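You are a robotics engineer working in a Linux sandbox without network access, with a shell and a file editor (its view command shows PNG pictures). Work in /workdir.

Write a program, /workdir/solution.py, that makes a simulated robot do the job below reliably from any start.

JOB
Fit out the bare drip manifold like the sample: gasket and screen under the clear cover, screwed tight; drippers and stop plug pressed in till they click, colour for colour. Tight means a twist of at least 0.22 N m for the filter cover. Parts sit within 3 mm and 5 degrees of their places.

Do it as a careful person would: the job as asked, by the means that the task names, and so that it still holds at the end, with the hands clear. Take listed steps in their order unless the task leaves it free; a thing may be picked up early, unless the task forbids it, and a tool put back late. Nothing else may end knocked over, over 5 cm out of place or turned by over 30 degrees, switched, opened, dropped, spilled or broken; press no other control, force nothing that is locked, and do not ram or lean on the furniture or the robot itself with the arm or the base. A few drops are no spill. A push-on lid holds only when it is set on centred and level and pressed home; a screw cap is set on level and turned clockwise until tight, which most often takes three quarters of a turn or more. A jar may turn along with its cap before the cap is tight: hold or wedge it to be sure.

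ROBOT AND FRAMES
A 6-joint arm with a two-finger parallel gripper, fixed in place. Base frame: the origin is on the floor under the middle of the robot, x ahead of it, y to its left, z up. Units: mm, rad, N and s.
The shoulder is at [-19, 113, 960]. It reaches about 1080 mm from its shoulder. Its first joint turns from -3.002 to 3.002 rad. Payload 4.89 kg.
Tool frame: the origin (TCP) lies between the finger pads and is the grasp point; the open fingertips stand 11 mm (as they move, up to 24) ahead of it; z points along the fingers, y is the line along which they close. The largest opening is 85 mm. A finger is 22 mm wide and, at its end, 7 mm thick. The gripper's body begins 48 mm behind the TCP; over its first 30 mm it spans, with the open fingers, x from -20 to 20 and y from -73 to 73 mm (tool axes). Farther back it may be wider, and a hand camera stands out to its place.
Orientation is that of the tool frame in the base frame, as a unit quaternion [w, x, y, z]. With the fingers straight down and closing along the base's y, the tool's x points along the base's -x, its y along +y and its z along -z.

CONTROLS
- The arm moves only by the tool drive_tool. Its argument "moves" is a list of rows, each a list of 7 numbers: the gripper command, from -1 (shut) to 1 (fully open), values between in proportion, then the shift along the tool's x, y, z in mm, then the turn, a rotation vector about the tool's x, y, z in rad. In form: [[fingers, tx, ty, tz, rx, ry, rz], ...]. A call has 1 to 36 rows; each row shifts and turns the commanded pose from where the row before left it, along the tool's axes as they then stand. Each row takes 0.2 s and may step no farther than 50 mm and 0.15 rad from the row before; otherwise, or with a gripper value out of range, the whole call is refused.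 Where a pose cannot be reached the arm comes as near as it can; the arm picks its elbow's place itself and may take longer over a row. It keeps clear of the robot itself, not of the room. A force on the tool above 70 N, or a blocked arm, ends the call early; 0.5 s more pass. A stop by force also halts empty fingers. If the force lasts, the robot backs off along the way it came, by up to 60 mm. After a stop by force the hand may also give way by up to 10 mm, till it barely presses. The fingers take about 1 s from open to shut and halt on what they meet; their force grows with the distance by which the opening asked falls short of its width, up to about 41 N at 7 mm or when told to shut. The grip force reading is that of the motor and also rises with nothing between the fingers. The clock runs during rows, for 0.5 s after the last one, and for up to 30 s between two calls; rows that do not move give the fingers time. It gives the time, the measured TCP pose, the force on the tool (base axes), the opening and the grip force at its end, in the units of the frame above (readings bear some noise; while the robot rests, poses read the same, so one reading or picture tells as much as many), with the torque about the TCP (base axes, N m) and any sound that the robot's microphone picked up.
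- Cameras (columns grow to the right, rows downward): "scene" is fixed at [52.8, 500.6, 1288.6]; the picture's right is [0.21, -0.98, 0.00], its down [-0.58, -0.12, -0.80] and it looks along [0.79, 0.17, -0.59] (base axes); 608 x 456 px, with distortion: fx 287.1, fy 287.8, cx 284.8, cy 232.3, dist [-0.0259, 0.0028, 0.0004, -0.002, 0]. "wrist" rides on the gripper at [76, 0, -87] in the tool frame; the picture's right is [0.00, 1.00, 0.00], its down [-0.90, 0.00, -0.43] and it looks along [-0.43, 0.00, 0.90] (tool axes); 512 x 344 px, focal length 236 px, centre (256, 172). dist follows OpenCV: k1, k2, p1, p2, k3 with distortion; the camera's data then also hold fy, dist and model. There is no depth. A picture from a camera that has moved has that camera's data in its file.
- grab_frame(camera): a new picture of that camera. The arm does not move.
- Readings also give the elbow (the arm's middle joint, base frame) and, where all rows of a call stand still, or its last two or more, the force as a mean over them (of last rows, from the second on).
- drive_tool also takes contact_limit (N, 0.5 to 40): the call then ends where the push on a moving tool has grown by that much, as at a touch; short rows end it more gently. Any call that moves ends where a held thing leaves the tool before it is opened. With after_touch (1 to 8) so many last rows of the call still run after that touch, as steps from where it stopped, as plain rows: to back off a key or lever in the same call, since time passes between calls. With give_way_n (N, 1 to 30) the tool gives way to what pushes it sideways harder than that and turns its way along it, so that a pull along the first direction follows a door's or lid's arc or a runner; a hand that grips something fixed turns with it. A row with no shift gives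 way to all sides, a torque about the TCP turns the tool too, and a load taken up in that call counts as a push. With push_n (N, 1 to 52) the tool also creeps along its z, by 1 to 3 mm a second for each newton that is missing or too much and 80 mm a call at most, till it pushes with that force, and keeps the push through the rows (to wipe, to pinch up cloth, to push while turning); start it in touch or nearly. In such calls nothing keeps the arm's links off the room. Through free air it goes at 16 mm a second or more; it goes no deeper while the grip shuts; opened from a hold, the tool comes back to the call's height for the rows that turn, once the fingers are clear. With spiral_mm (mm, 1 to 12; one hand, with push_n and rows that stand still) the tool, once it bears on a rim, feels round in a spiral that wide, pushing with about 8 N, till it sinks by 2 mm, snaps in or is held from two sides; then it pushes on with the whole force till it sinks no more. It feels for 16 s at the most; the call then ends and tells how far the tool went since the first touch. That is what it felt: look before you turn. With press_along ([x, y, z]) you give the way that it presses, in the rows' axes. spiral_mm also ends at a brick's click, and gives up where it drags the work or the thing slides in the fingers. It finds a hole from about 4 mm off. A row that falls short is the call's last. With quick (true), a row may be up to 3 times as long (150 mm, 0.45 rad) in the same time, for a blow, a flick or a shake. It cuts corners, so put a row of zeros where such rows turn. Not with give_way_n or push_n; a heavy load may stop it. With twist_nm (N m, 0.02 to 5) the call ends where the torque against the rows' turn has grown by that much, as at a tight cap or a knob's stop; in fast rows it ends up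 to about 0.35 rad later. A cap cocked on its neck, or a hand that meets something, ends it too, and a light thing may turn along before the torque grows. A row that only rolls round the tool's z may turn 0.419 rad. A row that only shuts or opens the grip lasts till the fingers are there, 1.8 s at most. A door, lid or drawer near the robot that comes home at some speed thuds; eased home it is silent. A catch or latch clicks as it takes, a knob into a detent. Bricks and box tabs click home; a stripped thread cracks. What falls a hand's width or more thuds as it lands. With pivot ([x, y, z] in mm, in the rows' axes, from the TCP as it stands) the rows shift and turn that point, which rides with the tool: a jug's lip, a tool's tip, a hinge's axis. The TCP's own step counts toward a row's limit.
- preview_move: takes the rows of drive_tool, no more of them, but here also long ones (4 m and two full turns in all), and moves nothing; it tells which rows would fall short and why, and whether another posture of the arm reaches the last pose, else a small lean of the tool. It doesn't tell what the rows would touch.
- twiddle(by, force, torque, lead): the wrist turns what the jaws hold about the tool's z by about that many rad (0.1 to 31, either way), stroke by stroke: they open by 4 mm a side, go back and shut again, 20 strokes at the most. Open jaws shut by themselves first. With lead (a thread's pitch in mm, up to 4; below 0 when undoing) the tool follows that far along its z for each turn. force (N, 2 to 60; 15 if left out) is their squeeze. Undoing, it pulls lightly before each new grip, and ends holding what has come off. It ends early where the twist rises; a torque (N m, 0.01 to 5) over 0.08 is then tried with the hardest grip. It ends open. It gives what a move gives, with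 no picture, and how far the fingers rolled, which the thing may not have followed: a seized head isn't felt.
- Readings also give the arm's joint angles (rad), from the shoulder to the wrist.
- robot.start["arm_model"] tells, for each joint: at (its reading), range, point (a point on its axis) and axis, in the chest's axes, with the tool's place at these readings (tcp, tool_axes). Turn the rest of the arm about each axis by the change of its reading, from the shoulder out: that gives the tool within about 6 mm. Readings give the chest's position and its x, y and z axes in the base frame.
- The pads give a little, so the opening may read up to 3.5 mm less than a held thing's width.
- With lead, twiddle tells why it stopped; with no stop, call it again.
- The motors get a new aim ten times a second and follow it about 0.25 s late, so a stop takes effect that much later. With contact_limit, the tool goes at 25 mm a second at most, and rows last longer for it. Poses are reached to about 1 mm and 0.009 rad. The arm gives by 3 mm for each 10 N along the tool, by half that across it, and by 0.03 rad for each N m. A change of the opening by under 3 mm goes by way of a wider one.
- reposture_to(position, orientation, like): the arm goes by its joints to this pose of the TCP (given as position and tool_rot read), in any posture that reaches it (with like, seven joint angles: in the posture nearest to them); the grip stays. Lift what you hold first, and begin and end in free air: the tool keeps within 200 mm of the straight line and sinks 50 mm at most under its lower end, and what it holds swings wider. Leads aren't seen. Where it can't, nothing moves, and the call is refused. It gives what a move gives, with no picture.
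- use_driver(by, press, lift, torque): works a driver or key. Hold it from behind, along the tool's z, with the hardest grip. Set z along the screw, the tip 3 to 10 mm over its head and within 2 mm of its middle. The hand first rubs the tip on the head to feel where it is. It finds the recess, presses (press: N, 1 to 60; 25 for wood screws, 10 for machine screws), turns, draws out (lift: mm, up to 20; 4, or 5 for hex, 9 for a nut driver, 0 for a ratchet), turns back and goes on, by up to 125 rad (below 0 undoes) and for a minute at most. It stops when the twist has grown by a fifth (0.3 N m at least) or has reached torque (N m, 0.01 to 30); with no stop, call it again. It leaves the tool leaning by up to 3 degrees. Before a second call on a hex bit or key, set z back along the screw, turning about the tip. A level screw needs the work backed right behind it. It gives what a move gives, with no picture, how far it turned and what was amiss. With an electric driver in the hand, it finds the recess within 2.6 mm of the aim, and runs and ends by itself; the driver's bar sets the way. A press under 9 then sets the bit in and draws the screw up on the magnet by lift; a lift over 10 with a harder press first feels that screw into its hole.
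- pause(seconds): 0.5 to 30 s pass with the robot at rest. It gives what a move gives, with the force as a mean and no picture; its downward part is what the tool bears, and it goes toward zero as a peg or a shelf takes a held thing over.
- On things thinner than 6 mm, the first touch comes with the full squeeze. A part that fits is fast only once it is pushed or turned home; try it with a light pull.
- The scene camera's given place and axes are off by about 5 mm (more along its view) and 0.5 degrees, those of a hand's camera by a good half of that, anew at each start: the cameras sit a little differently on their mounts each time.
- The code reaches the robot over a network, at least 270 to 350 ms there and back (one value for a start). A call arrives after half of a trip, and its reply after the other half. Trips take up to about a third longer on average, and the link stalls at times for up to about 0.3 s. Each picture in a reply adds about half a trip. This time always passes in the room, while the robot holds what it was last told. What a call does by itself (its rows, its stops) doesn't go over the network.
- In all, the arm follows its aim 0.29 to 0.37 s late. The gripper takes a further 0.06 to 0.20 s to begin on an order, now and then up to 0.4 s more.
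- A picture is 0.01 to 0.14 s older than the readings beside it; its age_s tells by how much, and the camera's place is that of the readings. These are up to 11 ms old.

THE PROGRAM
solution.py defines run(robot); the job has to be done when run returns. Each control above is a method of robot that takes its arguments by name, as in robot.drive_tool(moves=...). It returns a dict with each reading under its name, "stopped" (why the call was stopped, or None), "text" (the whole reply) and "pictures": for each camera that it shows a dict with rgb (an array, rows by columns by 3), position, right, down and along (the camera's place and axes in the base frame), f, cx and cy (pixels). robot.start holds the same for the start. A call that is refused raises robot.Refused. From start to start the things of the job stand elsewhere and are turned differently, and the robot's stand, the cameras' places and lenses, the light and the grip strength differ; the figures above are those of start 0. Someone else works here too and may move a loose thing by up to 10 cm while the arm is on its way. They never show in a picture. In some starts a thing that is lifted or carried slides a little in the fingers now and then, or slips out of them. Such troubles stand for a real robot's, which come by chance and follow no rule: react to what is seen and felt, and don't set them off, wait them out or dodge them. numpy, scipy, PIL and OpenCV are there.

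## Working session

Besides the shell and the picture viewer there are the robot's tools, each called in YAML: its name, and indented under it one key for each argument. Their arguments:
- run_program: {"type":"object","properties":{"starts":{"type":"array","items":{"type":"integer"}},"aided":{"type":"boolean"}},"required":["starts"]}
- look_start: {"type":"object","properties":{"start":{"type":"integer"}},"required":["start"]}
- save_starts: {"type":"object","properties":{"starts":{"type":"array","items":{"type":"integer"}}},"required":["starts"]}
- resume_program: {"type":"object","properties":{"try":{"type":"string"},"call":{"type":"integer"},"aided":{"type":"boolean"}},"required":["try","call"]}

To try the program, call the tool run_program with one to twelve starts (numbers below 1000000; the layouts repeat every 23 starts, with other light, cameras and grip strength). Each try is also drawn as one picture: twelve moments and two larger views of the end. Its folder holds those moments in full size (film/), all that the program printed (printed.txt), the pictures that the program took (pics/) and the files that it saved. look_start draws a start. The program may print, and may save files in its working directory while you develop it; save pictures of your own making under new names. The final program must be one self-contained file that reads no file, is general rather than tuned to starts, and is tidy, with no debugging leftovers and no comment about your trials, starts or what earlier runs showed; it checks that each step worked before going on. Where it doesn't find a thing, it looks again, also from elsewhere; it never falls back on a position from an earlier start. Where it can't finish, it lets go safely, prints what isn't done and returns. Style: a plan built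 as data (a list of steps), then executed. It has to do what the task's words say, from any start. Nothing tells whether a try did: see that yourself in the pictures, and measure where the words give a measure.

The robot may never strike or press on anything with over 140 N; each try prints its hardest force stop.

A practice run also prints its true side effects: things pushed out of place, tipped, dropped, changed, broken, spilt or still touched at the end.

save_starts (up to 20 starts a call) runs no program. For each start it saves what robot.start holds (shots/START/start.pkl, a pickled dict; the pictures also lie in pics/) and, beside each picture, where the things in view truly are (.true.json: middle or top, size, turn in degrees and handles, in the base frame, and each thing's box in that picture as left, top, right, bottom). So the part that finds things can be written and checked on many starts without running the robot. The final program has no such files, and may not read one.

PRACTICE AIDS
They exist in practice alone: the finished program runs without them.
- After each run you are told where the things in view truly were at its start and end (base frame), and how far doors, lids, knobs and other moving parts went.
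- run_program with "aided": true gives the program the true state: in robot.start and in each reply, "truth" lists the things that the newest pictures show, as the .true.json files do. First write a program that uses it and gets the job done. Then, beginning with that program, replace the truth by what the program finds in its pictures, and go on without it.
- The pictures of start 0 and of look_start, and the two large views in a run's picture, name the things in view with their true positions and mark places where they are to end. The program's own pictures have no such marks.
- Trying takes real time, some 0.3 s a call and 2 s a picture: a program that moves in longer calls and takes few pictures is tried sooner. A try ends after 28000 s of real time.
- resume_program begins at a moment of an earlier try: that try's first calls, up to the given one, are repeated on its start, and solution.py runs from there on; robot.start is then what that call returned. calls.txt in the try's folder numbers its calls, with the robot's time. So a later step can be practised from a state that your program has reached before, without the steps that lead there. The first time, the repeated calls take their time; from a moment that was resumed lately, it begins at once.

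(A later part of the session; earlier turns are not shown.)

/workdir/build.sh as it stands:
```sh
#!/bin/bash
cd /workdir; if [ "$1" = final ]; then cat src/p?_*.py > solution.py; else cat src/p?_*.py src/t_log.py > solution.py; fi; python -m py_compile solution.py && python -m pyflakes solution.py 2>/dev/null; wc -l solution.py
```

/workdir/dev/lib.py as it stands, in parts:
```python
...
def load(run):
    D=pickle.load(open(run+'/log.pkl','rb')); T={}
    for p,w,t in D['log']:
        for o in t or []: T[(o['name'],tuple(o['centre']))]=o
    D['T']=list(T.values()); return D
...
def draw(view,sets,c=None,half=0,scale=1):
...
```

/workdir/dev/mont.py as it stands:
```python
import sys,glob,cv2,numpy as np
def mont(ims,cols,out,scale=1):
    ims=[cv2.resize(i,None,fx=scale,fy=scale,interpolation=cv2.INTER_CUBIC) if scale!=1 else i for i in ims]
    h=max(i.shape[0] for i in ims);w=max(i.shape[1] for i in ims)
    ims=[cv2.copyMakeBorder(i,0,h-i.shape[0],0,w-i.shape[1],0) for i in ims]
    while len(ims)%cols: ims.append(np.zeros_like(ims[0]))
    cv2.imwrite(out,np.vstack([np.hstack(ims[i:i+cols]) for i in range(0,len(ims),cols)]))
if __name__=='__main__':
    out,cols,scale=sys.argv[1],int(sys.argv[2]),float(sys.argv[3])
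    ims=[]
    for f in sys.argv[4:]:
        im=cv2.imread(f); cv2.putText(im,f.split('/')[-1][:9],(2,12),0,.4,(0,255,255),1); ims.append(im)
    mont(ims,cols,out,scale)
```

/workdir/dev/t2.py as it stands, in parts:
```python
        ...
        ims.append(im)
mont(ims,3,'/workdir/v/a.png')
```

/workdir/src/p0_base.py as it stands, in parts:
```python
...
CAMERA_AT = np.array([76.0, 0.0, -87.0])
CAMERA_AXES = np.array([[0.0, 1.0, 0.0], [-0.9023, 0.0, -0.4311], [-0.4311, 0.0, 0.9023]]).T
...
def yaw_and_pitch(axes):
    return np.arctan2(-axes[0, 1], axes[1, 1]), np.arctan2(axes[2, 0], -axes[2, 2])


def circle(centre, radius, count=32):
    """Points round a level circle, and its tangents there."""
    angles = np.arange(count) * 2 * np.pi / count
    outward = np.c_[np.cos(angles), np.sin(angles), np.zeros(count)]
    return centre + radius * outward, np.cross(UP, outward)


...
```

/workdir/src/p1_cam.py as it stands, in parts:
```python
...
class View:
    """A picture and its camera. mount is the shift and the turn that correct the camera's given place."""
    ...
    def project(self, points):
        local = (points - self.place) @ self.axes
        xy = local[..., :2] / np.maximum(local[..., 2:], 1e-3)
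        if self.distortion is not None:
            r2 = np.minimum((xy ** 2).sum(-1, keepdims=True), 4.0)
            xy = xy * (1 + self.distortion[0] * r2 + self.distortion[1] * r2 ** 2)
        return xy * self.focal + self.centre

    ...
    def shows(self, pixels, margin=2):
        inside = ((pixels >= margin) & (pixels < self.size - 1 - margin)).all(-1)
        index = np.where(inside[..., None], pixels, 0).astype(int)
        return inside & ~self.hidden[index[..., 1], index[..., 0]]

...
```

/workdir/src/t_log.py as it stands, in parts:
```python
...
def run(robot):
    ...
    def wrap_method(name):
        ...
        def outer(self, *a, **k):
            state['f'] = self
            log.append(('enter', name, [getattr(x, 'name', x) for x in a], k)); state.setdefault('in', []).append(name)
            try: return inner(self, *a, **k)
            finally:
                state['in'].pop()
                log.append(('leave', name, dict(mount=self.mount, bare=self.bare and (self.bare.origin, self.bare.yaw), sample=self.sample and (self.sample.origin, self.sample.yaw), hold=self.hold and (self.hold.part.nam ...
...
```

```bash
cd /workdir; sed -n 1,420p src/p5_job.py
```

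```text
# ---------------------------------------------------------------- the job

@dataclass
class Hold:
    """A part in the hand: the tool's pitch at which it is upright, and its foot in the tool frame."""
    part: Part
    pitch: float
    foot: np.ndarray


class Fitter:
    def __init__(self, robot):
        self.robot, self.arm = robot, Arm(robot)
        self.mount, self.table = np.zeros(6), USUAL_TABLE
        self.bare = self.sample = self.hold = None
        self.views, self.parts = [], []

    # -------- getting about

    def floor(self, axes):
        depth = hand_depth(axes, self.arm.width)
        return self.table + HEADROOM + (max(depth, -axes[2] @ self.hold.foot) if self.hold else depth)

    def check(self, stopped):
        if self.hold and self.arm.width < self.hold.part.kind.width - 5:
            raise Setback(f"the {self.hold.part.name} has left the hand")
        if stopped:
            raise Setback(f"the arm was {stopped}")

    def travel(self, place, axes):
        self.check(self.arm.follow(self.arm.route(place, axes, self.floor)))

    def lower(self, place, axes):
        self.check(self.arm.move(place, axes, pace=5.0, contact_limit=8))

    def rise(self):
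        arm = self.arm
        self.check(arm.move(at_height(arm.place, max(arm.place[2], self.floor(arm.axes))), pace=15.0))

    # -------- looking

    def picture(self):
        self.check(self.arm.call("drive_tool", moves=[self.arm.row()]))
        return View(self.robot.grab_frame(camera="wrist")["pictures"]["wrist"], self.mount, self.arm.width)

    def look(self, target, distance, yaw=None, slant=0.0):
        """A picture of the target from about that far off, that yaw and that slant from straight above."""
        now = posture(self.arm.place, self.arm.axes)[1]
        level = -np.arcsin(LINE_OF_SIGHT[0])
        options = []
        for pitch in level + np.radians(np.arange(-48, 31, 6)):
            lowest = self.floor(tool_axes(0, pitch))
            for turn in np.radians(np.arange(0, 360, 15)) + (yaw if yaw is not None else yaw_and_pitch(self.arm.axes)[0]):
                axes = tool_axes(turn, pitch)
                ray, under = axes @ LINE_OF_SIGHT, target - axes @ CAMERA_AT
                place = under - ray * max(distance, (under[2] - lowest) / ray[2])
                if reachable(place, axes):
                    wish = 0.1 * abs(posture(place, axes)[1] - now) if yaw is None else 0.5 * abs(wrap(turn - yaw))
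                    options.append((abs(level - slant - pitch) + wish, place, axes))
        if not options:
            raise Setback("no pose of the arm shows that place")
        self.travel(*min(options, key=lambda option: option[0])[1:])
        return self.picture()

    def find_manifold(self):
        hand, tried = self.arm.place, []
        spots = likely_spots(View(self.robot.start["pictures"]["scene"]), hand)
        spots += [at_height(SHOULDER + 700 * heading(bearing(hand) + turn), self.table)
                  for turn in (0, 0.7, -0.7, 1.4, -1.4)]
        for spot in spots:
            nearer = SHOULDER + (spot - SHOULDER) * min(1, 800 / flat_distance(spot, SHOULDER))
            for bar in dark_bars(self.look(at_height(nearer, self.table), 500, bearing(spot)), self.table):
                if flat_distance(bar, SHOULDER) < 1000 and sum(flat_distance(bar, old) < 60 for old in tried) < 2:
                    tried.append(bar)
                    view = self.look(bar, 290, bearing(bar) + 0.8 * (-1) ** len(tried))
                    self.bare = find_bare_manifold(view, bar, self.table)
                    if self.bare:
                        return
        raise Setback("the bare manifold is nowhere to be seen")

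    def calibrate_camera(self):
        middle = self.bare.at(100, 0, DECK)
        self.table = self.bare.origin[2]
        self.views = [self.look(middle, 215, bearing(middle) + turn, slant) for turn, slant in
                      ((2.5, 0.0), (1.3, 0.6), (0.1, 0.1), (-1.2, 0.6), (-1.8, -0.4), (-2.7, 0.0))]
        self.mount, self.bare = calibrate(self.views, self.bare)
        self.table = self.bare.origin[2]
        for view in self.views:
            view.correct(self.mount)

    def look_round(self, spot, distance=250):
        return [self.look(spot, distance, bearing(spot) + turn, 0.25) for turn in (-1.9, 0.0, 1.9)]

    def survey(self):
        for along, left in ((-110, -70), (90, -90), (290, -60), (270, 140), (90, 170), (-70, 270), (-110, 130)):
            self.views.append(self.look(self.bare.at(along, left, 20), 290))

    def read_sample(self):
        """Finds the sample and lists the parts that it shows, in the order in which they go on."""
        faces = ring_candidates(self.views, self.bare.at(100), 330, self.table + PRESS_IN.seat + PRESS_IN.shape.face,
                                PRESS_IN.face_edges, 30)
        frames = [frame_of_row(faces[index], self.table) for index in rows_of_seven(faces, 0.03)]
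        frames = [frame for frame in frames if flat_distance(frame.at(128), self.bare.at(128)) > 30]
        if not frames:
            raise Setback("the sample is nowhere to be seen")
        filter_parts = [Part("gasket", GASKET, 0.0, ORANGE), Part("screen", SCREEN, 0.0, LIGHT_BLUE),
                        Part("cover", COVER, 0.0, DARK_GREY)]
        ports = [Part(f"dripper of port {k + 1}", PRESS_IN, along, None) for k, along in enumerate(PORTS)]
        self.sample, share = fit_manifold(self.views, max(frames, key=partial(right_way_round, self.views)),
                                          [(part.kind.shape, part.seat) for part in filter_parts + ports])
        if share < 0.3:
            raise Setback("the sample does not show clearly")
        for part in ports:
            part.shade = shade_at(self.views, PRESS_IN, self.sample.at(*part.seat))
        plug = max(ports, key=lambda part: ring_colour(self.views, self.sample.at(part.along, 0, 52), 0.5).min())
        plug.name = "stop plug"
        self.parts = filter_parts + [part for part in ports[::-1] if part is not plug] + [plug]

    def on_a_manifold(self, foot):
        places = [frame.local(foot) for frame in (self.bare, self.sample)]
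        return any(BASE_SPAN[0] < u < BASE_SPAN[1] and abs(v) < BASE_HALF_WIDTH for u, v, _ in places)

    def mismatch(self, part, views, foot):
        """How unlike the part the colour is at this place: under 1 where it will do."""
        seen = shade_at(views, part.kind, foot)
        own = np.linalg.norm(seen - part.shade)
        nearest = min(np.linalg.norm(seen - other.shade) for other in self.parts if other.kind is part.kind)
        return own / (0.25 if part.kind is PRESS_IN else 0.42) + (own > nearest + 0.03)

    def identify(self, parts, views, around, half):
        """Gives those of the parts a foot that the views show standing loose."""
        for kind in {part.kind for part in parts}:
            found = [(foot, share) for foot, share in standing_parts(views, kind, around, half, self.table)
                     if not self.on_a_manifold(foot)]
            for part in (part for part in parts if part.kind is kind):
                taken = [other.foot for other in self.parts if other.foot is not None]
                options = [(self.mismatch(part, views, foot), share, foot) for foot, share in found
                           if all(flat_distance(foot, other) > 12 for other in taken)]
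                options = [option for option in options if option[0] < 1]
                if options:
                    part.foot = part.last_seen = min(options, key=lambda option: 0.5 * option[0] - option[1])[2]

    def missing(self):
        return [part for part in self.parts if not part.fitted and part.foot is None]

    def find_parts(self):
        self.identify(self.missing(), self.views, self.bare.at(90), 420)
        for along, left in ((-150, 60), (-20, -120), (200, -120), (340, 0), (300, 200), (90, 60), (-100, 260)):
            if self.missing():
                spot = self.bare.at(along, left, 20)
                self.identify(self.missing(), self.look_round(spot), spot, 220)
        if self.missing():
            raise Setback("not found: " + ", ".join(part.name for part in self.missing()))

    def locate_manifold(self, views):
        """Measures the manifold's place anew, however far it has been moved; tells whether the views show it."""
        fits = [fit_manifold(views, self.bare, self.fitted_shapes())]
        if fits[0][1] < 0.65:
            middle = self.bare.at(PORTS.mean())
            points = np.vstack([ring_candidates(views, middle, 230, self.table + PRESS_IN.seat + PRESS_IN.shape.face,
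                                                PRESS_IN.face_edges, 20),
                                *(holes(view, middle, self.table + DECK) for view in views)])
            frames = [frame_of_row(points[index], self.table) for index in rows_of_seven(points, 0.03)]
            frames = {tuple(np.round(frame.origin / 8)): frame for frame in frames
                      if flat_distance(frame.at(PORTS.mean()), self.sample.at(PORTS.mean())) > 30}
            fits += [fit_manifold(views, frame, self.fitted_shapes()) for frame in frames.values()]
        frame, share = max(fits, key=lambda fit: fit[1])
        if share > 0.5:
            self.bare = frame
        return share > 0.5

    def look_at_manifold(self, along=PORTS[2]):
        for distance in (215, 340):
            views = self.look_round(self.bare.at(along, 0, DECK), distance)
            if self.hold:
                for view in views:
                    view.hide(self.held_surface(view))
            if self.locate_manifold(views):
                return views
        raise Setback("the manifold is nowhere to be seen")

    def take_stock(self, lost):
        """Looks everything over afresh, as a part is not where it was thought to be."""
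        self.views = self.look_at_manifold() + self.look_round(at_height(lost.last_seen, self.table + 20))
        self.survey()
        for part in self.parts:
            part.foot = None
        self.find_parts()
        self.map_clutter()

    def map_clutter(self):
        self.grid = level_grid(self.bare.at(90), 480, 2.5, self.table)
        known = self.known_heights(self.grid, None) > 0
        self.clutter = clutter_heights(self.views, self.grid) * (ndimage.distance_transform_edt(~known) > 6)

    def fitted_shapes(self):
        return [(part.kind.shape, part.seat) for part in self.parts if part.fitted]

    # -------- choosing a hold

    def known_heights(self, grid, without):
        loose = [(part.kind.shape, self.bare.local(part.foot)) for part in self.parts
                 if part.foot is not None and part is not without]
        return np.maximum(assembly_heights(grid, self.bare, self.fitted_shapes() + loose),
                          assembly_heights(grid, self.sample, [(part.kind.shape, part.seat) for part in self.parts]))

    def reliefs(self, around, without):
        """What is known to stand round a place, and what may stand there besides; one part is left out."""
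        grid = level_grid(around, 170, 1.5, self.table)
        cells = (grid - self.grid[0, 0]) / 2.5
        clutter = ndimage.map_coordinates(self.clutter, [cells[..., 1], cells[..., 0]], order=0)
        return Relief(grid, self.known_heights(grid, without)), Relief(grid, clutter)

    def best_axes(self, part, foot, pitch, reliefs):
        """The tool's axes for holding the part with its foot at this place, and how awkward that is."""
        kind = part.kind
        in_hand = kind.foot_in_hand(pitch)
        yaws = self.bare.yaw + np.radians(np.arange(0, 360, 6))
        axes = np.array([tool_axes(yaw, pitch) for yaw in yaws])
        places = foot - axes @ in_hand
        hand = np.vstack([hand_points(kind.opening), hand_points(kind.width)])
        face = in_hand + kind.shape.face * axes[0, 2]
        sight = face + np.linspace(0.1, 0.6, 12)[:, None] * (CAMERA_AT - face)
        cost = np.zeros(len(yaws))
        for points, weights in ((hand, (3.0, 1.0)), (sight, (0.2, 0.1))):
            points = places[:, None] + points @ axes.transpose(0, 2, 1)
            cost += sum(weight * relief.crowding(points) for weight, relief in zip(weights, reliefs))
        cost += (1.0 if kind is GASKET else 0.05) * np.sin(yaws - self.bare.yaw) ** 2
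        lift = self.table + HEADROOM - min(foot[2], foot[2] + kind.fingertips)
        for i, (place, tool) in enumerate(zip(places, axes)):
            stretch, roll = np.abs([posture(place + z * UP, tool) for z in (0, lift)]).max(0)
            cost[i] += max(stretch - LONGEST_STRETCH + 15, 0) ** 2 / 900 + 0.02 * roll + 100 * (roll > ROLL_LIMIT - 0.1)
        return axes[cost.argmin()], cost.min()

    def choose_hold(self, part):
        """The tool's axes for picking the part up, such that it can be fitted at the same pitch."""
        sites = [(foot, self.reliefs(foot, part)) for foot in (part.foot, self.seat_for_planning(part))]
        options = []
        for pitch in np.radians(np.arange(-30, 36, 5)):
            (axes, at_pick), (_, at_seat) = (self.best_axes(part, foot, pitch, reliefs) for foot, reliefs in sites)
            options.append((at_pick + at_seat + (4.0 if part.kind is GASKET else 1.5) * abs(pitch) - 0.3 * pitch, axes))
        return min(options, key=lambda option: option[0])[1]

    def seat_for_planning(self, part):
        return self.bare.at(part.along, 0, part.kind.landing + (3 if part.kind is GASKET else 0))

    # -------- picking up

    def pick(self, part):
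        arm, kind = self.arm, part.kind
        axes = self.choose_hold(part)
        pitch = yaw_and_pitch(axes)[1]
        off_the_table = max(self.table + 4 - part.foot[2] - kind.fingertips, 0)
        grasp = lambda over: part.foot - axes @ kind.foot_in_hand(pitch) + (over + off_the_table) * UP
        just_clear = kind.shape.height - kind.fingertips + 3
        arm.opening = kind.opening
        self.travel(grasp(0), axes)
        self.lower(grasp(just_clear + 20), axes)
        view = self.picture()
        foot, share = fit_near(view, part, part.foot, level_grid((0, 0), 6, 0.5, 0.0).reshape(-1, 3))
        if share < 0.5 or self.mismatch(part, [view], foot) > 1.3:
            part.foot = None
            raise Setback(f"the {part.name} is not where it was")
        part.foot = part.last_seen = foot
        arm.settle(grasp(just_clear), axes)
        arm.move(grasp(0), axes, pace=2.5, contact_limit=5)
        if arm.place[2] > grasp(4)[2]:
            raise Setback(f"the fingers met something beside the {part.name}")
        if off_the_table:
            arm.grip(kind.width + 5)
            arm.move(arm.place - 6 * UP, axes, pace=1.0, contact_limit=3)
        arm.grip(0)
        part.foot = None
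        if abs(arm.width - kind.width) > 3:
            raise Setback(f"the fingers did not close on the {part.name}")
        self.hold = Hold(part, yaw_and_pitch(arm.axes)[1], (foot - arm.place) @ arm.axes * [1, 0, 1])
        self.check(arm.move(arm.place + 16 * UP, axes, pace=4.0))
        self.rise()

    def put_back(self):
        """Sets the held part down where it was taken from."""
        arm, part = self.arm, self.hold.part
        axes, _ = self.best_axes(part, part.last_seen, self.hold.pitch, self.reliefs(part.last_seen, part))
        place = part.last_seen - axes @ self.hold.foot
        self.travel(place, axes)
        self.lower(place + 20 * UP, axes)
        arm.settle(place + 12 * UP, axes)
        arm.move(place - 2 * UP, axes, pace=1.5, contact_limit=3)
        self.let_go()

    def let_go(self):
        self.arm.grip(self.hold.part.kind.opening)
        self.hold = None
        self.check(self.arm.move(self.arm.place + 20 * UP, pace=5.0))
        self.rise()

    # -------- fitting

    def held_foot(self):
        return self.arm.place + self.arm.axes @ self.hold.foot

    def held_height(self):
        return self.held_foot()[2] - self.table

    def held_surface(self, view):
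        """Points on the held part as it was when the view was taken."""
        in_hand = self.hold.foot + self.hold.part.kind.shape.surface(np.zeros(3)) @ tool_axes(0.0, self.hold.pitch)
        return view.given_place + (in_hand - CAMERA_AT) @ CAMERA_AXES @ view.given_axes.T

    def take_aim(self, span):
        """Measures where the part sits in the hand and where the manifold stands; tells whether that shows."""
        arm, part, view = self.arm, self.hold.part, self.picture()
        fingers, view.hidden = view.hidden, np.zeros_like(view.hidden)
        across = Frame(np.zeros(3), yaw_and_pitch(arm.axes)[0])
        shifts = across.at(*np.meshgrid(np.arange(-7, 7.1, 0.5), np.arange(-1.5, 1.6, 0.5))).reshape(-1, 3)
        foot, share = fit_near(view, part, self.held_foot(), shifts)
        if share > 0.4:
            self.hold.foot = (foot - arm.place) @ arm.axes
        view.hidden = fingers
        view.hide(self.held_surface(view))
        frame, share = fit_manifold([view], self.bare, self.fitted_shapes(), span, part.along, yaw_stiffness=60)
        if share > 0.62:
            self.bare = frame
        return share > 0.62

    def press_down(self, force, rows, **options):
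        self.arm.call("drive_tool", moves=[self.arm.row()] * rows, push_n=force,
                      press_along=[float(v) for v in -self.arm.axes[2]], **options)
        self.check(None)

    def clicked(self):
        return bool(self.arm.sounds) and any(word in self.arm.sounds[-1] for word in ("snap", "click"))

    def bring_over_seat(self, part):
        seat = self.seat_for_planning(part)
        axes, _ = self.best_axes(part, seat, self.hold.pitch, self.reliefs(seat, part))
        self.travel(seat - axes @ self.hold.foot, axes)
        return axes

    def insert(self, part):
        arm, kind = self.arm, part.kind
        axes = self.bring_over_seat(part)
        if not self.take_aim(span=6):
            self.look_at_manifold()
            axes = self.bring_over_seat(part)
        over_seat = lambda height: self.bare.at(part.along, 0, height) - axes @ self.hold.foot
        self.check(arm.move(at_height(over_seat(0), arm.place[2]), axes))
        self.lower(over_seat(kind.entry + 10), axes)
        self.take_aim(span=0)
        arm.settle(over_seat(kind.entry + 2.5), axes, tolerance=0.4)
        arm.sounds.clear()
        arm.move(over_seat(kind.landing - 2), axes, pace=1.5, contact_limit=4)
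        if self.held_height() > kind.landing + 2.5 and not self.clicked():
            self.press_down(8, 3, spiral_mm=3)
        self.check(None)
        if self.held_height() > kind.entry - 3 and not self.clicked():
            self.hold.foot -= np.clip(self.held_height() - kind.entry, 0, 15) * arm.axes[2]
            raise Setback(f"the {part.name} does not go in")
        if kind is PRESS_IN:
            for force in (7, 11, 16):
                if not self.clicked():
                    self.press_down(force, 5)
            if not self.clicked():
                raise Setback(f"the {part.name} does not click")
        part.fitted, part.last_seen = True, self.held_foot()
        self.let_go()

    def fit(self, part):
        if not part.fitted and not self.hold:
            if part.foot is None:
                self.take_stock(part)
            self.pick(part)
        if not part.fitted:
            self.insert(part)
        if part.kind in (GASKET, SCREEN) and self.out_of_place([part], self.look_at_manifold(0.0)):
            part.fitted = False
            raise Setback(f"the {part.name} does not sit in its place")

    def screw_tight(self, cover):
        arm = self.arm
        self.look_at_manifold(0.0)
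        place = self.bare.at(0, 0, COVER.landing + 1) - tool_axes(0, 0) @ COVER.foot_in_hand(0.0)
        axes = min((tool_axes(yaw, 0.0) for yaw in np.radians(np.arange(0, 360, 10))),
                   key=lambda tool: abs(posture(place, tool)[1]))
        arm.opening = COVER.opening
        self.travel(place, axes)
        arm.settle(place + 31 * UP, axes)
        self.lower(place, axes)
        tight = False
        for _ in range(6):
            if not tight:
                stopped = arm.call("twiddle", by=25, force=25, torque=TIGHTENING_TORQUE, lead=THREAD_PITCH)
                tight = "torque" in (stopped or "") and abs(arm.state["fingers rolled"]) < 0.3
        arm.grip(COVER.opening + 4)
        self.rise()
        if not tight:
            raise Setback("the cover does not come tight")
        if self.out_of_place([cover], self.look_at_manifold(0.0)):
            raise Setback("the cover is not down on its gasket")

    # -------- checking

    def out_of_place(self, parts, views):
        """Those of the parts that the views do not show on their seats."""
        def seated(part):
            seat = self.bare.at(*part.seat)
            foot, share = fit_upright(views, part.kind, seat)
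            return share > 0.3 and np.linalg.norm(foot - seat) < 3 and self.mismatch(part, views, foot) < 1.3

        return [part for part in parts if not seated(part)]

    def inspect(self):
        for part in self.parts:
            if not part.fitted:
                self.fit(part)
        amiss = self.out_of_place([part for part in self.parts if part.kind is PRESS_IN], self.look_at_manifold(PORTS[3]))
        if amiss:
            amiss = self.out_of_place(amiss, self.look_at_manifold(amiss[0].along))
```

```bash
cd /workdir; sed -n 421,900p src/p5_job.py
```

```text
        for part in amiss:
            part.fitted = False
        if amiss:
            raise Setback("not on its seat: " + ", ".join(part.name for part in amiss))

    def recover(self):
        """Takes the hand up and away, with the part if it still holds one."""
        arm = self.arm
        if self.hold and arm.width < self.hold.part.kind.width - 5:
            self.hold = None
        if not self.hold and arm.opening < 1:
            arm.grip(arm.width + 12)
        self.rise()

    def leave(self):
        if self.hold:
            self.put_back()
        self.rise()


# ---------------------------------------------------------------- the plan

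@dataclass
class Step:
    title: str
    action: object
    arguments: tuple = ()
    attempts: int = 3


SURVEY = [
    Step("find the bare manifold", Fitter.find_manifold, attempts=2),
    Step("calibrate the hand's camera on it", Fitter.calibrate_camera),
    Step("look over the table", Fitter.survey),
    Step("read the sample", Fitter.read_sample),
    Step("find the parts", Fitter.find_parts, attempts=2),
    Step("map what stands in the way", Fitter.map_clutter),
]


def assembly(parts):
    plan = []
    for part in parts:
        plan.append(Step(f"fit the {part.name}", Fitter.fit, (part,), attempts=6))
        if part.kind is COVER:
            plan.append(Step("screw the cover tight", Fitter.screw_tight, (part,)))
    return plan + [Step("inspect the ports", Fitter.inspect)]


def succeeds(title, action, *arguments):
    try:
        action(*arguments)
    except Setback as setback:
        print(f"setback: {title}: {setback}")
        return False
    return True


def execute(fitter, plan):
    """Works through the plan; gives the steps that are not done."""
    for index, step in enumerate(plan):
        for _ in range(step.attempts):
            if succeeds(step.title, step.action, fitter, *step.arguments):
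                print(f"done: {step.title}")
                break
            succeeds("draw back", fitter.recover)
        else:
            return plan[index:]
    return []


def run(robot):
    fitter = Fitter(robot)
    left = execute(fitter, SURVEY) or execute(fitter, assembly(fitter.parts))
    succeeds("let go and stand clear", fitter.leave)
    print("not done: " + "; ".join(step.title for step in left) if left else "the manifold is fitted out")
```

```bash
cd /workdir; ls runs/020_start63 runs/020_start63/pics | head -100; grep -n -i -E "grab|heard|thud" runs/020_start63/calls.txt | head -80; tail -30 runs/020_start63/printed.txt | cut -c1-300
```

```text
runs/020_start63:
calls.txt
film
film.png
log.pkl
pics
printed.txt
solution.py
trace.txt

runs/020_start63/pics:
000_scene.json
000_scene.png
000_wrist.json
000_wrist.png
003_wrist.json
003_wrist.png
007_wrist.json
007_wrist.png
011_wrist.json
011_wrist.png
015_wrist.json
015_wrist.png
018_wrist.json
018_wrist.png
022_wrist.json
022_wrist.png
026_wrist.json
026_wrist.png
029_wrist.json
029_wrist.png
033_wrist.json
033_wrist.png
037_wrist.json
037_wrist.png
040_wrist.json
040_wrist.png
044_wrist.json
044_wrist.png
047_wrist.json
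047_wrist.png
051_wrist.json
051_wrist.png
055_wrist.json
055_wrist.png
060_wrist.json
060_wrist.png
071_wrist.json
071_wrist.png
076_wrist.json
076_wrist.png
086_wrist.json
086_wrist.png
090_wrist.json
090_wrist.png
093_wrist.json
093_wrist.png
098_wrist.json
098_wrist.png
109_wrist.json
109_wrist.png
113_wrist.json
113_wrist.png
126_wrist.json
126_wrist.png
129_wrist.json
129_wrist.png
133_wrist.json
133_wrist.png
138_wrist.json
138_wrist.png
147_wrist.json
147_wrist.png
151_wrist.json
151_wrist.png
162_wrist.json
162_wrist.png
166_wrist.json
166_wrist.png
169_wrist.json
169_wrist.png
184_wrist.json
184_wrist.png
187_wrist.json
187_wrist.png
190_wrist.json
190_wrist.png
195_wrist.json
195_wrist.png
205_wrist.json
205_wrist.png
210_wrist.json
210_wrist.png
219_wrist.json
219_wrist.png
229_wrist.json
229_wrist.png
233_wrist.json
233_wrist.png
245_wrist.json
3:3 4.0 s grab_frame
6:6 8.8 s grab_frame
9:9 16.9 s grab_frame
12:12 21.6 s grab_frame
15:15 26.4 s grab_frame
18:18 31.2 s grab_frame
21:21 35.8 s grab_frame
24:24 40.2 s grab_frame
27:27 45.6 s grab_frame
30:30 49.6 s grab_frame
33:33 53.4 s grab_frame
36:36 57.2 s grab_frame
39:39 61.0 s grab_frame
42:42 65.0 s grab_frame
45:45 68.6 s grab_frame
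49:49 104.5 s grab_frame
58:58 120.2 s grab_frame
62:62 126.8 s grab_frame
70:70 142.1 s grab_frame
73:73 147.7 s grab_frame
76:76 153.4 s grab_frame
80:80 164.1 s grab_frame
89:89 180.5 s grab_frame
93:93 186.8 s grab_frame
104:104 206.1 s grab_frame
107:107 211.8 s grab_frame
110:110 217.4 s grab_frame
114:114 228.3 s grab_frame
122:122 245.4 s grab_frame
126:126 251.8 s grab_frame
136:136 267.8 s grab_frame
139:139 273.5 s grab_frame
142:142 279.0 s grab_frame
153:153 408.4 s grab_frame
156:156 413.9 s grab_frame
159:159 419.6 s grab_frame
163:163 432.2 s grab_frame
173:173 450.5 s grab_frame
177:177 457.3 s grab_frame
186:186 477.4 s grab_frame
195:195 494.0 s grab_frame
199:199 501.0 s grab_frame
210:210 521.5 s grab_frame
219:219 542.2 s grab_frame
223:223 549.3 s grab_frame
237:237 577.5 s grab_frame
246:246 594.8 s grab_frame
250:250 601.7 s grab_frame
259:259 620.7 s grab_frame
267:267 637.4 s grab_frame
271:271 645.3 s grab_frame
282:282 668.3 s grab_frame
290:290 684.6 s grab_frame
294:294 691.5 s grab_frame
304:304 713.8 s grab_frame
308:308 720.6 s grab_frame
311:311 726.3 s grab_frame
314:314 732.0 s grab_frame
317:317 740.9 s grab_frame
320:320 746.5 s grab_frame
323:323 752.2 s grab_frame
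326:326 757.6 s grab_frame
329:329 761.8 s grab_frame
332:332 765.9 s grab_frame
335:335 769.7 s grab_frame
338:338 773.5 s grab_frame
341:341 777.3 s grab_frame
344:344 780.9 s grab_frame
347:347 796.6 s grab_frame
350:350 802.4 s grab_frame
353:353 808.0 s grab_frame
356:356 818.8 s grab_frame
359:359 824.4 s grab_frame
362:362 830.0 s grab_frame
365:365 840.4 s grab_frame
368:368 846.0 s grab_frame
371:371 851.6 s grab_frame
374:374 862.0 s grab_frame
377:377 867.8 s grab_frame
380:380 873.5 s grab_frame
setback: fit the stop plug: the stop plug is not where it was
setback: fit the stop plug: not found: stop plug
setback: fit the stop plug: not found: stop plug
setback: fit the stop plug: not found: stop plug
setback: fit the stop plug: not found: stop plug
setback: fit the stop plug: not found: stop plug
not done: fit the stop plug; inspect the ports
t 1864.4 pics 225 cpu 183
Traceback (most recent call last):
  File "solution.py", line 1341, in run
    pickle.dump(log, open('log.pkl', 'wb'))
    ~~~~~~~~~~~^^^^^^^^^^^^^^^^^^^^^^^^^^^^
_pickle.PicklingError: Can't pickle <class '<run_path>.Part'>: import of module '<run_path>' failed
```

```bash
cd /workdir; cat dev/lib.py dev/judge.py
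```

```text
import glob,pickle,json,sys,time
sys.path.insert(0,'/workdir/dev')
from mont import mont
exec(''.join(open(f).read() for f in sorted(glob.glob('/workdir/src/p?_*.py'))))
def load(run):
    D=pickle.load(open(run+'/log.pkl','rb')); T={}
    for p,w,t in D['log']:
        for o in t or []: T[(o['name'],tuple(o['centre']))]=o
    D['T']=list(T.values()); return D
RUNS=sorted(glob.glob('/workdir/runs/01[45]_*'))
def true_frame(D,name='bare'):
    m=[t for t in D['T'] if t['name'].startswith(name)][0]; y=np.radians(m['yaw'])
    return Frame(at_height(np.array(m['centre'])-89*heading(y)-3*heading(y+np.pi/2),740),y)
def draw(view,sets,c=None,half=0,scale=1):
    im=np.clip(view.rgb,0,255).astype(np.uint8)[...,::-1]; im=cv2.resize(im,None,fx=scale,fy=scale,interpolation=cv2.INTER_CUBIC)
    for pts in sets:
        for q in view.project(pts): 
            if abs(q).max()<2000: cv2.circle(im,tuple(int(round((a+.5)*scale-.5)) for a in q),1 if scale>2 else 0,(0,255,0),-1)
    if c is not None:
        q=(view.project(np.array(c,float))*scale).astype(int); h=int(half*scale)
        im=cv2.copyMakeBorder(im,h,h,h,h,0); q=np.clip(q,0,view.size*scale-1).astype(int); im=im[q[1]:q[1]+2*h,q[0]:q[0]+2*h]
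    return im
"""Summarises tries from their logs: setbacks, spirals, weakest shares."""
import sys,glob,re
for run in sorted(sum([glob.glob('/workdir/runs/'+a) for a in sys.argv[1:]],[])):
    try: T=open(run+'/trace.txt').read().splitlines()
    except OSError: print(run,'no trace'); continue
    def low(key,pat=r'share ([\d.]+)',f=min):
        v=[float(re.search(pat,l).group(1)) for l in T if key in l and re.search(pat,l)]; return f(v) if v else -1
    off=[sum(float(x)**2 for x in re.search(r'\[(.*)\]',l).group(1).split())**.5 for l in T if l.startswith('    seated')]
    print(run.split('/')[-1],'setb',sum(l.startswith('setback') for l in T),'spir',sum('spiral' in l for l in T),'reach',sum('REACH' in l for l in T),'pop',sum('pop' in l for l in T),
      '| pick',low('pick part'),low('pick part',r'mis ([\d.]+)',max),'held',low('take_aim part'),'aim',low('take_aim manifold'),'look',low('look_at_manifold'),'seat',low('seated'),low('seated',r'mis ([\d.]+)',max),round(max(off or [0]),1),'|',T[-2][:28],T[-1][:7])
```

```bash
cd /workdir; sed -i "s/\[getattr(x, 'name', x) for x in a\], k))/[getattr(x, 'name', str(x)[:40]) for x in a], {}))/" src/t_log.py; ./build.sh; cat dev/mont.py; cat > dev/t17.py <<'E'
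exec(open('/workdir/dev/lib.py').read())
from PIL import Image
def views_of(run):
    out=[]
    for f in sorted(glob.glob(run+'/pics/*_wrist.json'), key=lambda f:int(f.split('/')[-1].split('_')[0])):
        J=json.load(open(f)); out.append((f,J))
    return out
V=views_of('/workdir/runs/020_start63'); print(V[1])
E
python dev/t17.py
```

```text
1341 solution.py
import sys,glob,cv2,numpy as np
def mont(ims,cols,out,scale=1):
    ims=[cv2.resize(i,None,fx=scale,fy=scale,interpolation=cv2.INTER_CUBIC) if scale!=1 else i for i in ims]
    h=max(i.shape[0] for i in ims);w=max(i.shape[1] for i in ims)
    ims=[cv2.copyMakeBorder(i,0,h-i.shape[0],0,w-i.shape[1],0) for i in ims]
    while len(ims)%cols: ims.append(np.zeros_like(ims[0]))
    cv2.imwrite(out,np.vstack([np.hstack(ims[i:i+cols]) for i in range(0,len(ims),cols)]))
if __name__=='__main__':
    out,cols,scale=sys.argv[1],int(sys.argv[2]),float(sys.argv[3])
    ims=[]
    for f in sys.argv[4:]:
        im=cv2.imread(f); cv2.putText(im,f.split('/')[-1][:9],(2,12),0,.4,(0,255,255),1); ims.append(im)
    mont(ims,cols,out,scale)
('/workdir/runs/020_start63/pics/003_wrist.json', {'position': [380.8, -561.6, 1226.9], 'right': [0.8277, 0.5612, -0.0034], 'down': [0.5213, -0.7665, 0.3751], 'along': [0.2079, -0.3122, -0.9269], 'f': 236.4, 'cx': 256.0, 'cy': 172.0, 'age_s': 0.102})
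```

```bash
cd /workdir; cat >> dev/lib.py <<'E'
def views_of(run,mount=None):
    out=[]
    for f in sorted(glob.glob(run+'/pics/*_wrist.json'), key=lambda f:int(f.split('/')[-1].split('_')[0])):
        J=json.load(open(f)); J['rgb']=cv2.imread(f[:-4]+'png')[...,::-1].copy(); v=View(J,mount); v.name=f.split('/')[-1][:-11]; out.append(v)
    return out
E
cat > dev/t17.py <<'E'
exec(open('/workdir/dev/lib.py').read())
V=views_of('/workdir/runs/020_start63')
ims=[]
for i,v in enumerate(V[:66]):
    p=np.array([310.,-838,748])
    if v.shows(v.project(p)):
        d=np.linalg.norm(v.place-p)
        im=draw(v,[np.array([[328,-823,764.],[287,-857,748]])],p,d and 236*75/d,2); im=cv2.resize(im,(220,220)); cv2.putText(im,'%d:%s'%(i,v.name),(2,14),0,.5,(0,255,255),1); ims.append(im)
mont(ims,8,'/workdir/v/a.png'); print(len(ims))
E
python dev/t17.py
```

```text
34
```

View /workdir/v/a.png

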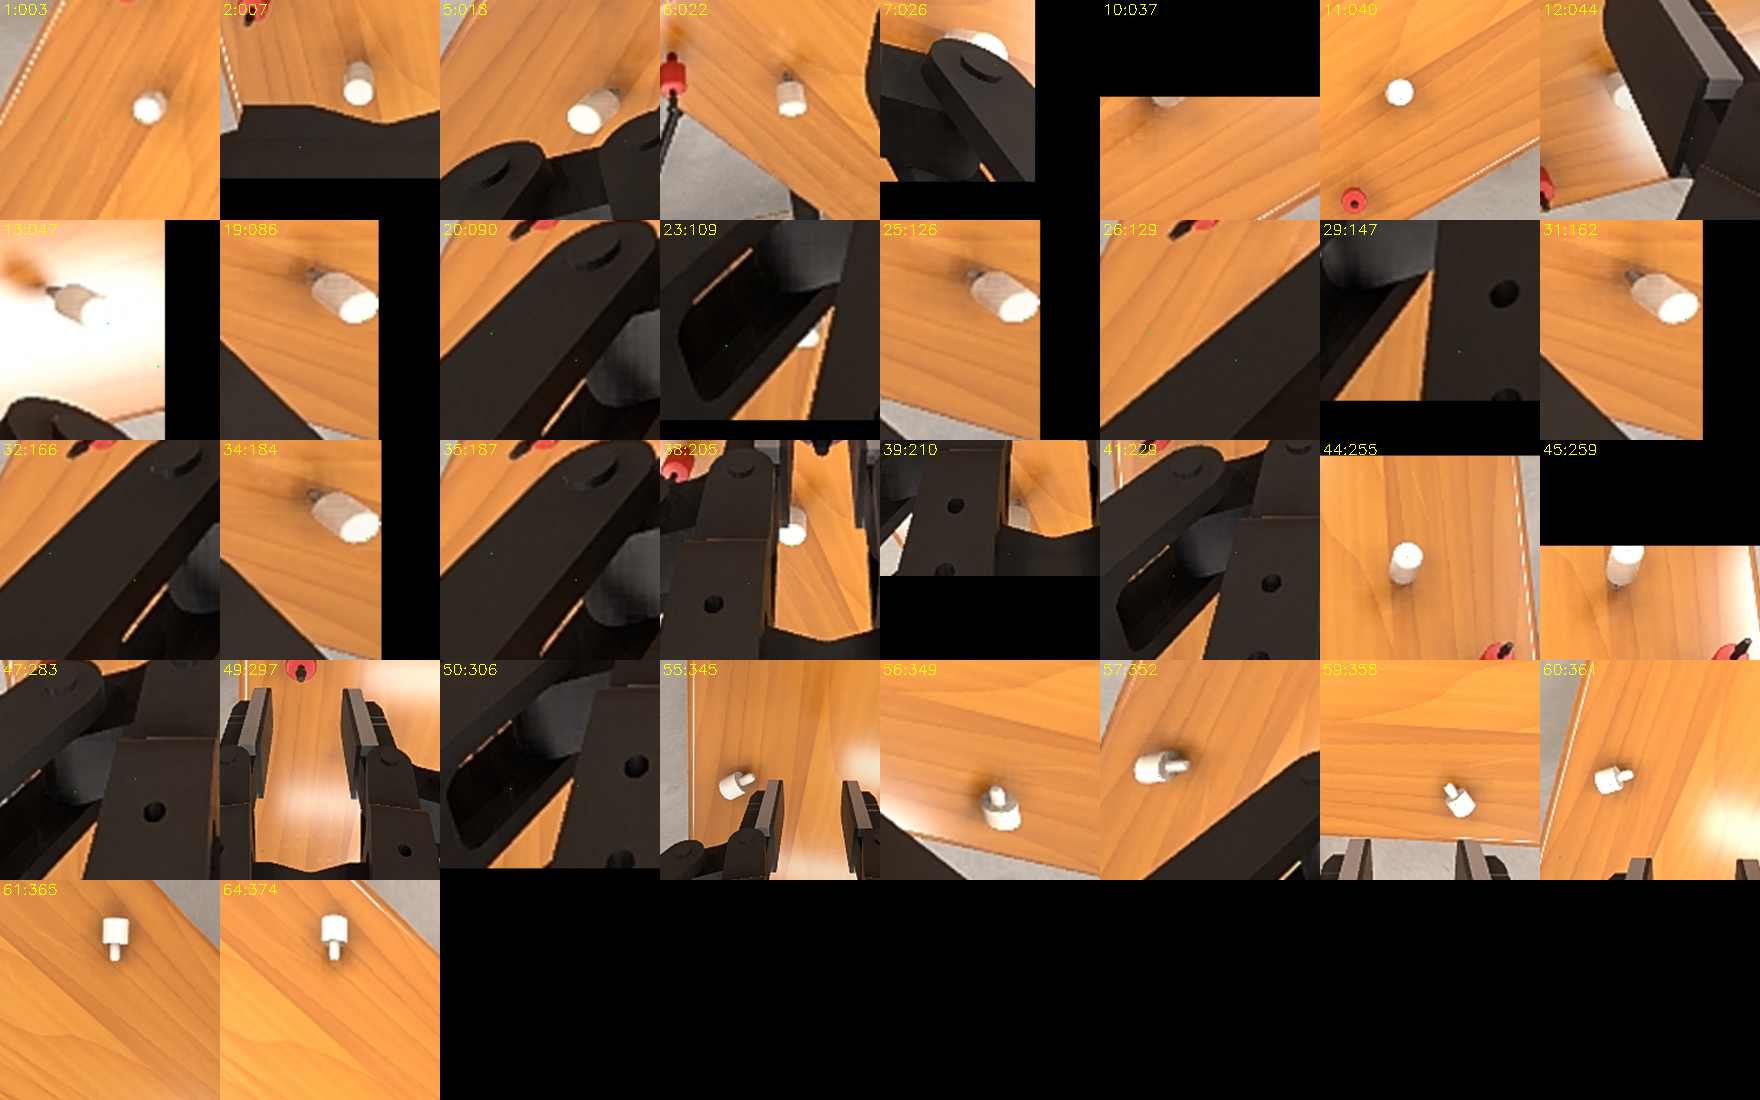

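```bash
cd /workdir; cat > dev/t17.py <<'E'
exec(open('/workdir/dev/lib.py').read())
np.set_printoptions(suppress=True,precision=1)
V=views_of('/workdir/runs/020_start63')
ims=[]
for i in range(43,56):
    v=V[i]; A=v.given_axes@CAMERA_AXES.T; tcp=v.given_place-A@CAMERA_AT
    p=np.array([328,-823,764.])
    print(i,v.name,tcp,np.degrees(yaw_and_pitch(A)),'plug top in tool',(p-tcp)@A)
    if i in (43,46,47,48,49,50,52,53,55):
        im=draw(v,[circle(p,7.7)[0],circle(np.array([287,-857,748.]),4)[0]]); cv2.putText(im,'%d:%s'%(i,v.name),(2,14),0,.5,(0,255,255),1); ims.append(im)
mont(ims,3,'/workdir/v/a.png'); print(len(ims))
E
python dev/t17.py
```

```text
43 245 [ 266.9 -523.1  825.3] [-85.7  35.2] plug top in tool [-283.6   38.  -124.7]
44 255 [ 390.8 -632.3  890.8] [88.1 34.7] plug top in tool [ 86.3  56.2 214. ]
45 259 [ 389.9 -636.8  825. ] [88.1 35. ] plug top in tool [119.4  56.2 157.6]
46 274 [ 303.9 -471.3  824.8] [-43.7  -0. ] plug top in tool [-260.2 -237.5   61.9]
47 283 [ 388.4 -619.5  890.7] [-85.8   0.2] plug top in tool [-198.8  -75.6  125.9]
48 287 [ 385.  -620.7  818.8] [-85.8   0.1] plug top in tool [-197.6  -71.5   54.8]
49 297 [ 286.8 -762.7  821.1] [-85.8   0.1] plug top in tool [-63.2  36.6  57.1]
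50 306 [ 383.4 -573.5  886.8] [-79.9   0.2] plug top in tool [-236.3  -98.5  122. ]
51 310 [ 382.7 -572.5  819.5] [-80.   -0.1] plug top in tool [-237.2  -97.4   55.8]
52 321 [ 306.5 -579.1  827.1] [-79.7  10.2] plug top in tool [-251.1  -22.5   18.9]
53 330 [ 382.2 -551.5  889.6] [-86.  10.] plug top in tool [-284.7  -73.9   76.8]
54 334 [ 381.8 -553.5  822.9] [-85.5   9.4] plug top in tool [-270.5  -74.9   14.9]
55 345 [ 334.6 -823.6  823.6] [-79.9  -0. ] plug top in tool [ 1.8 -6.  59.6]
9
```

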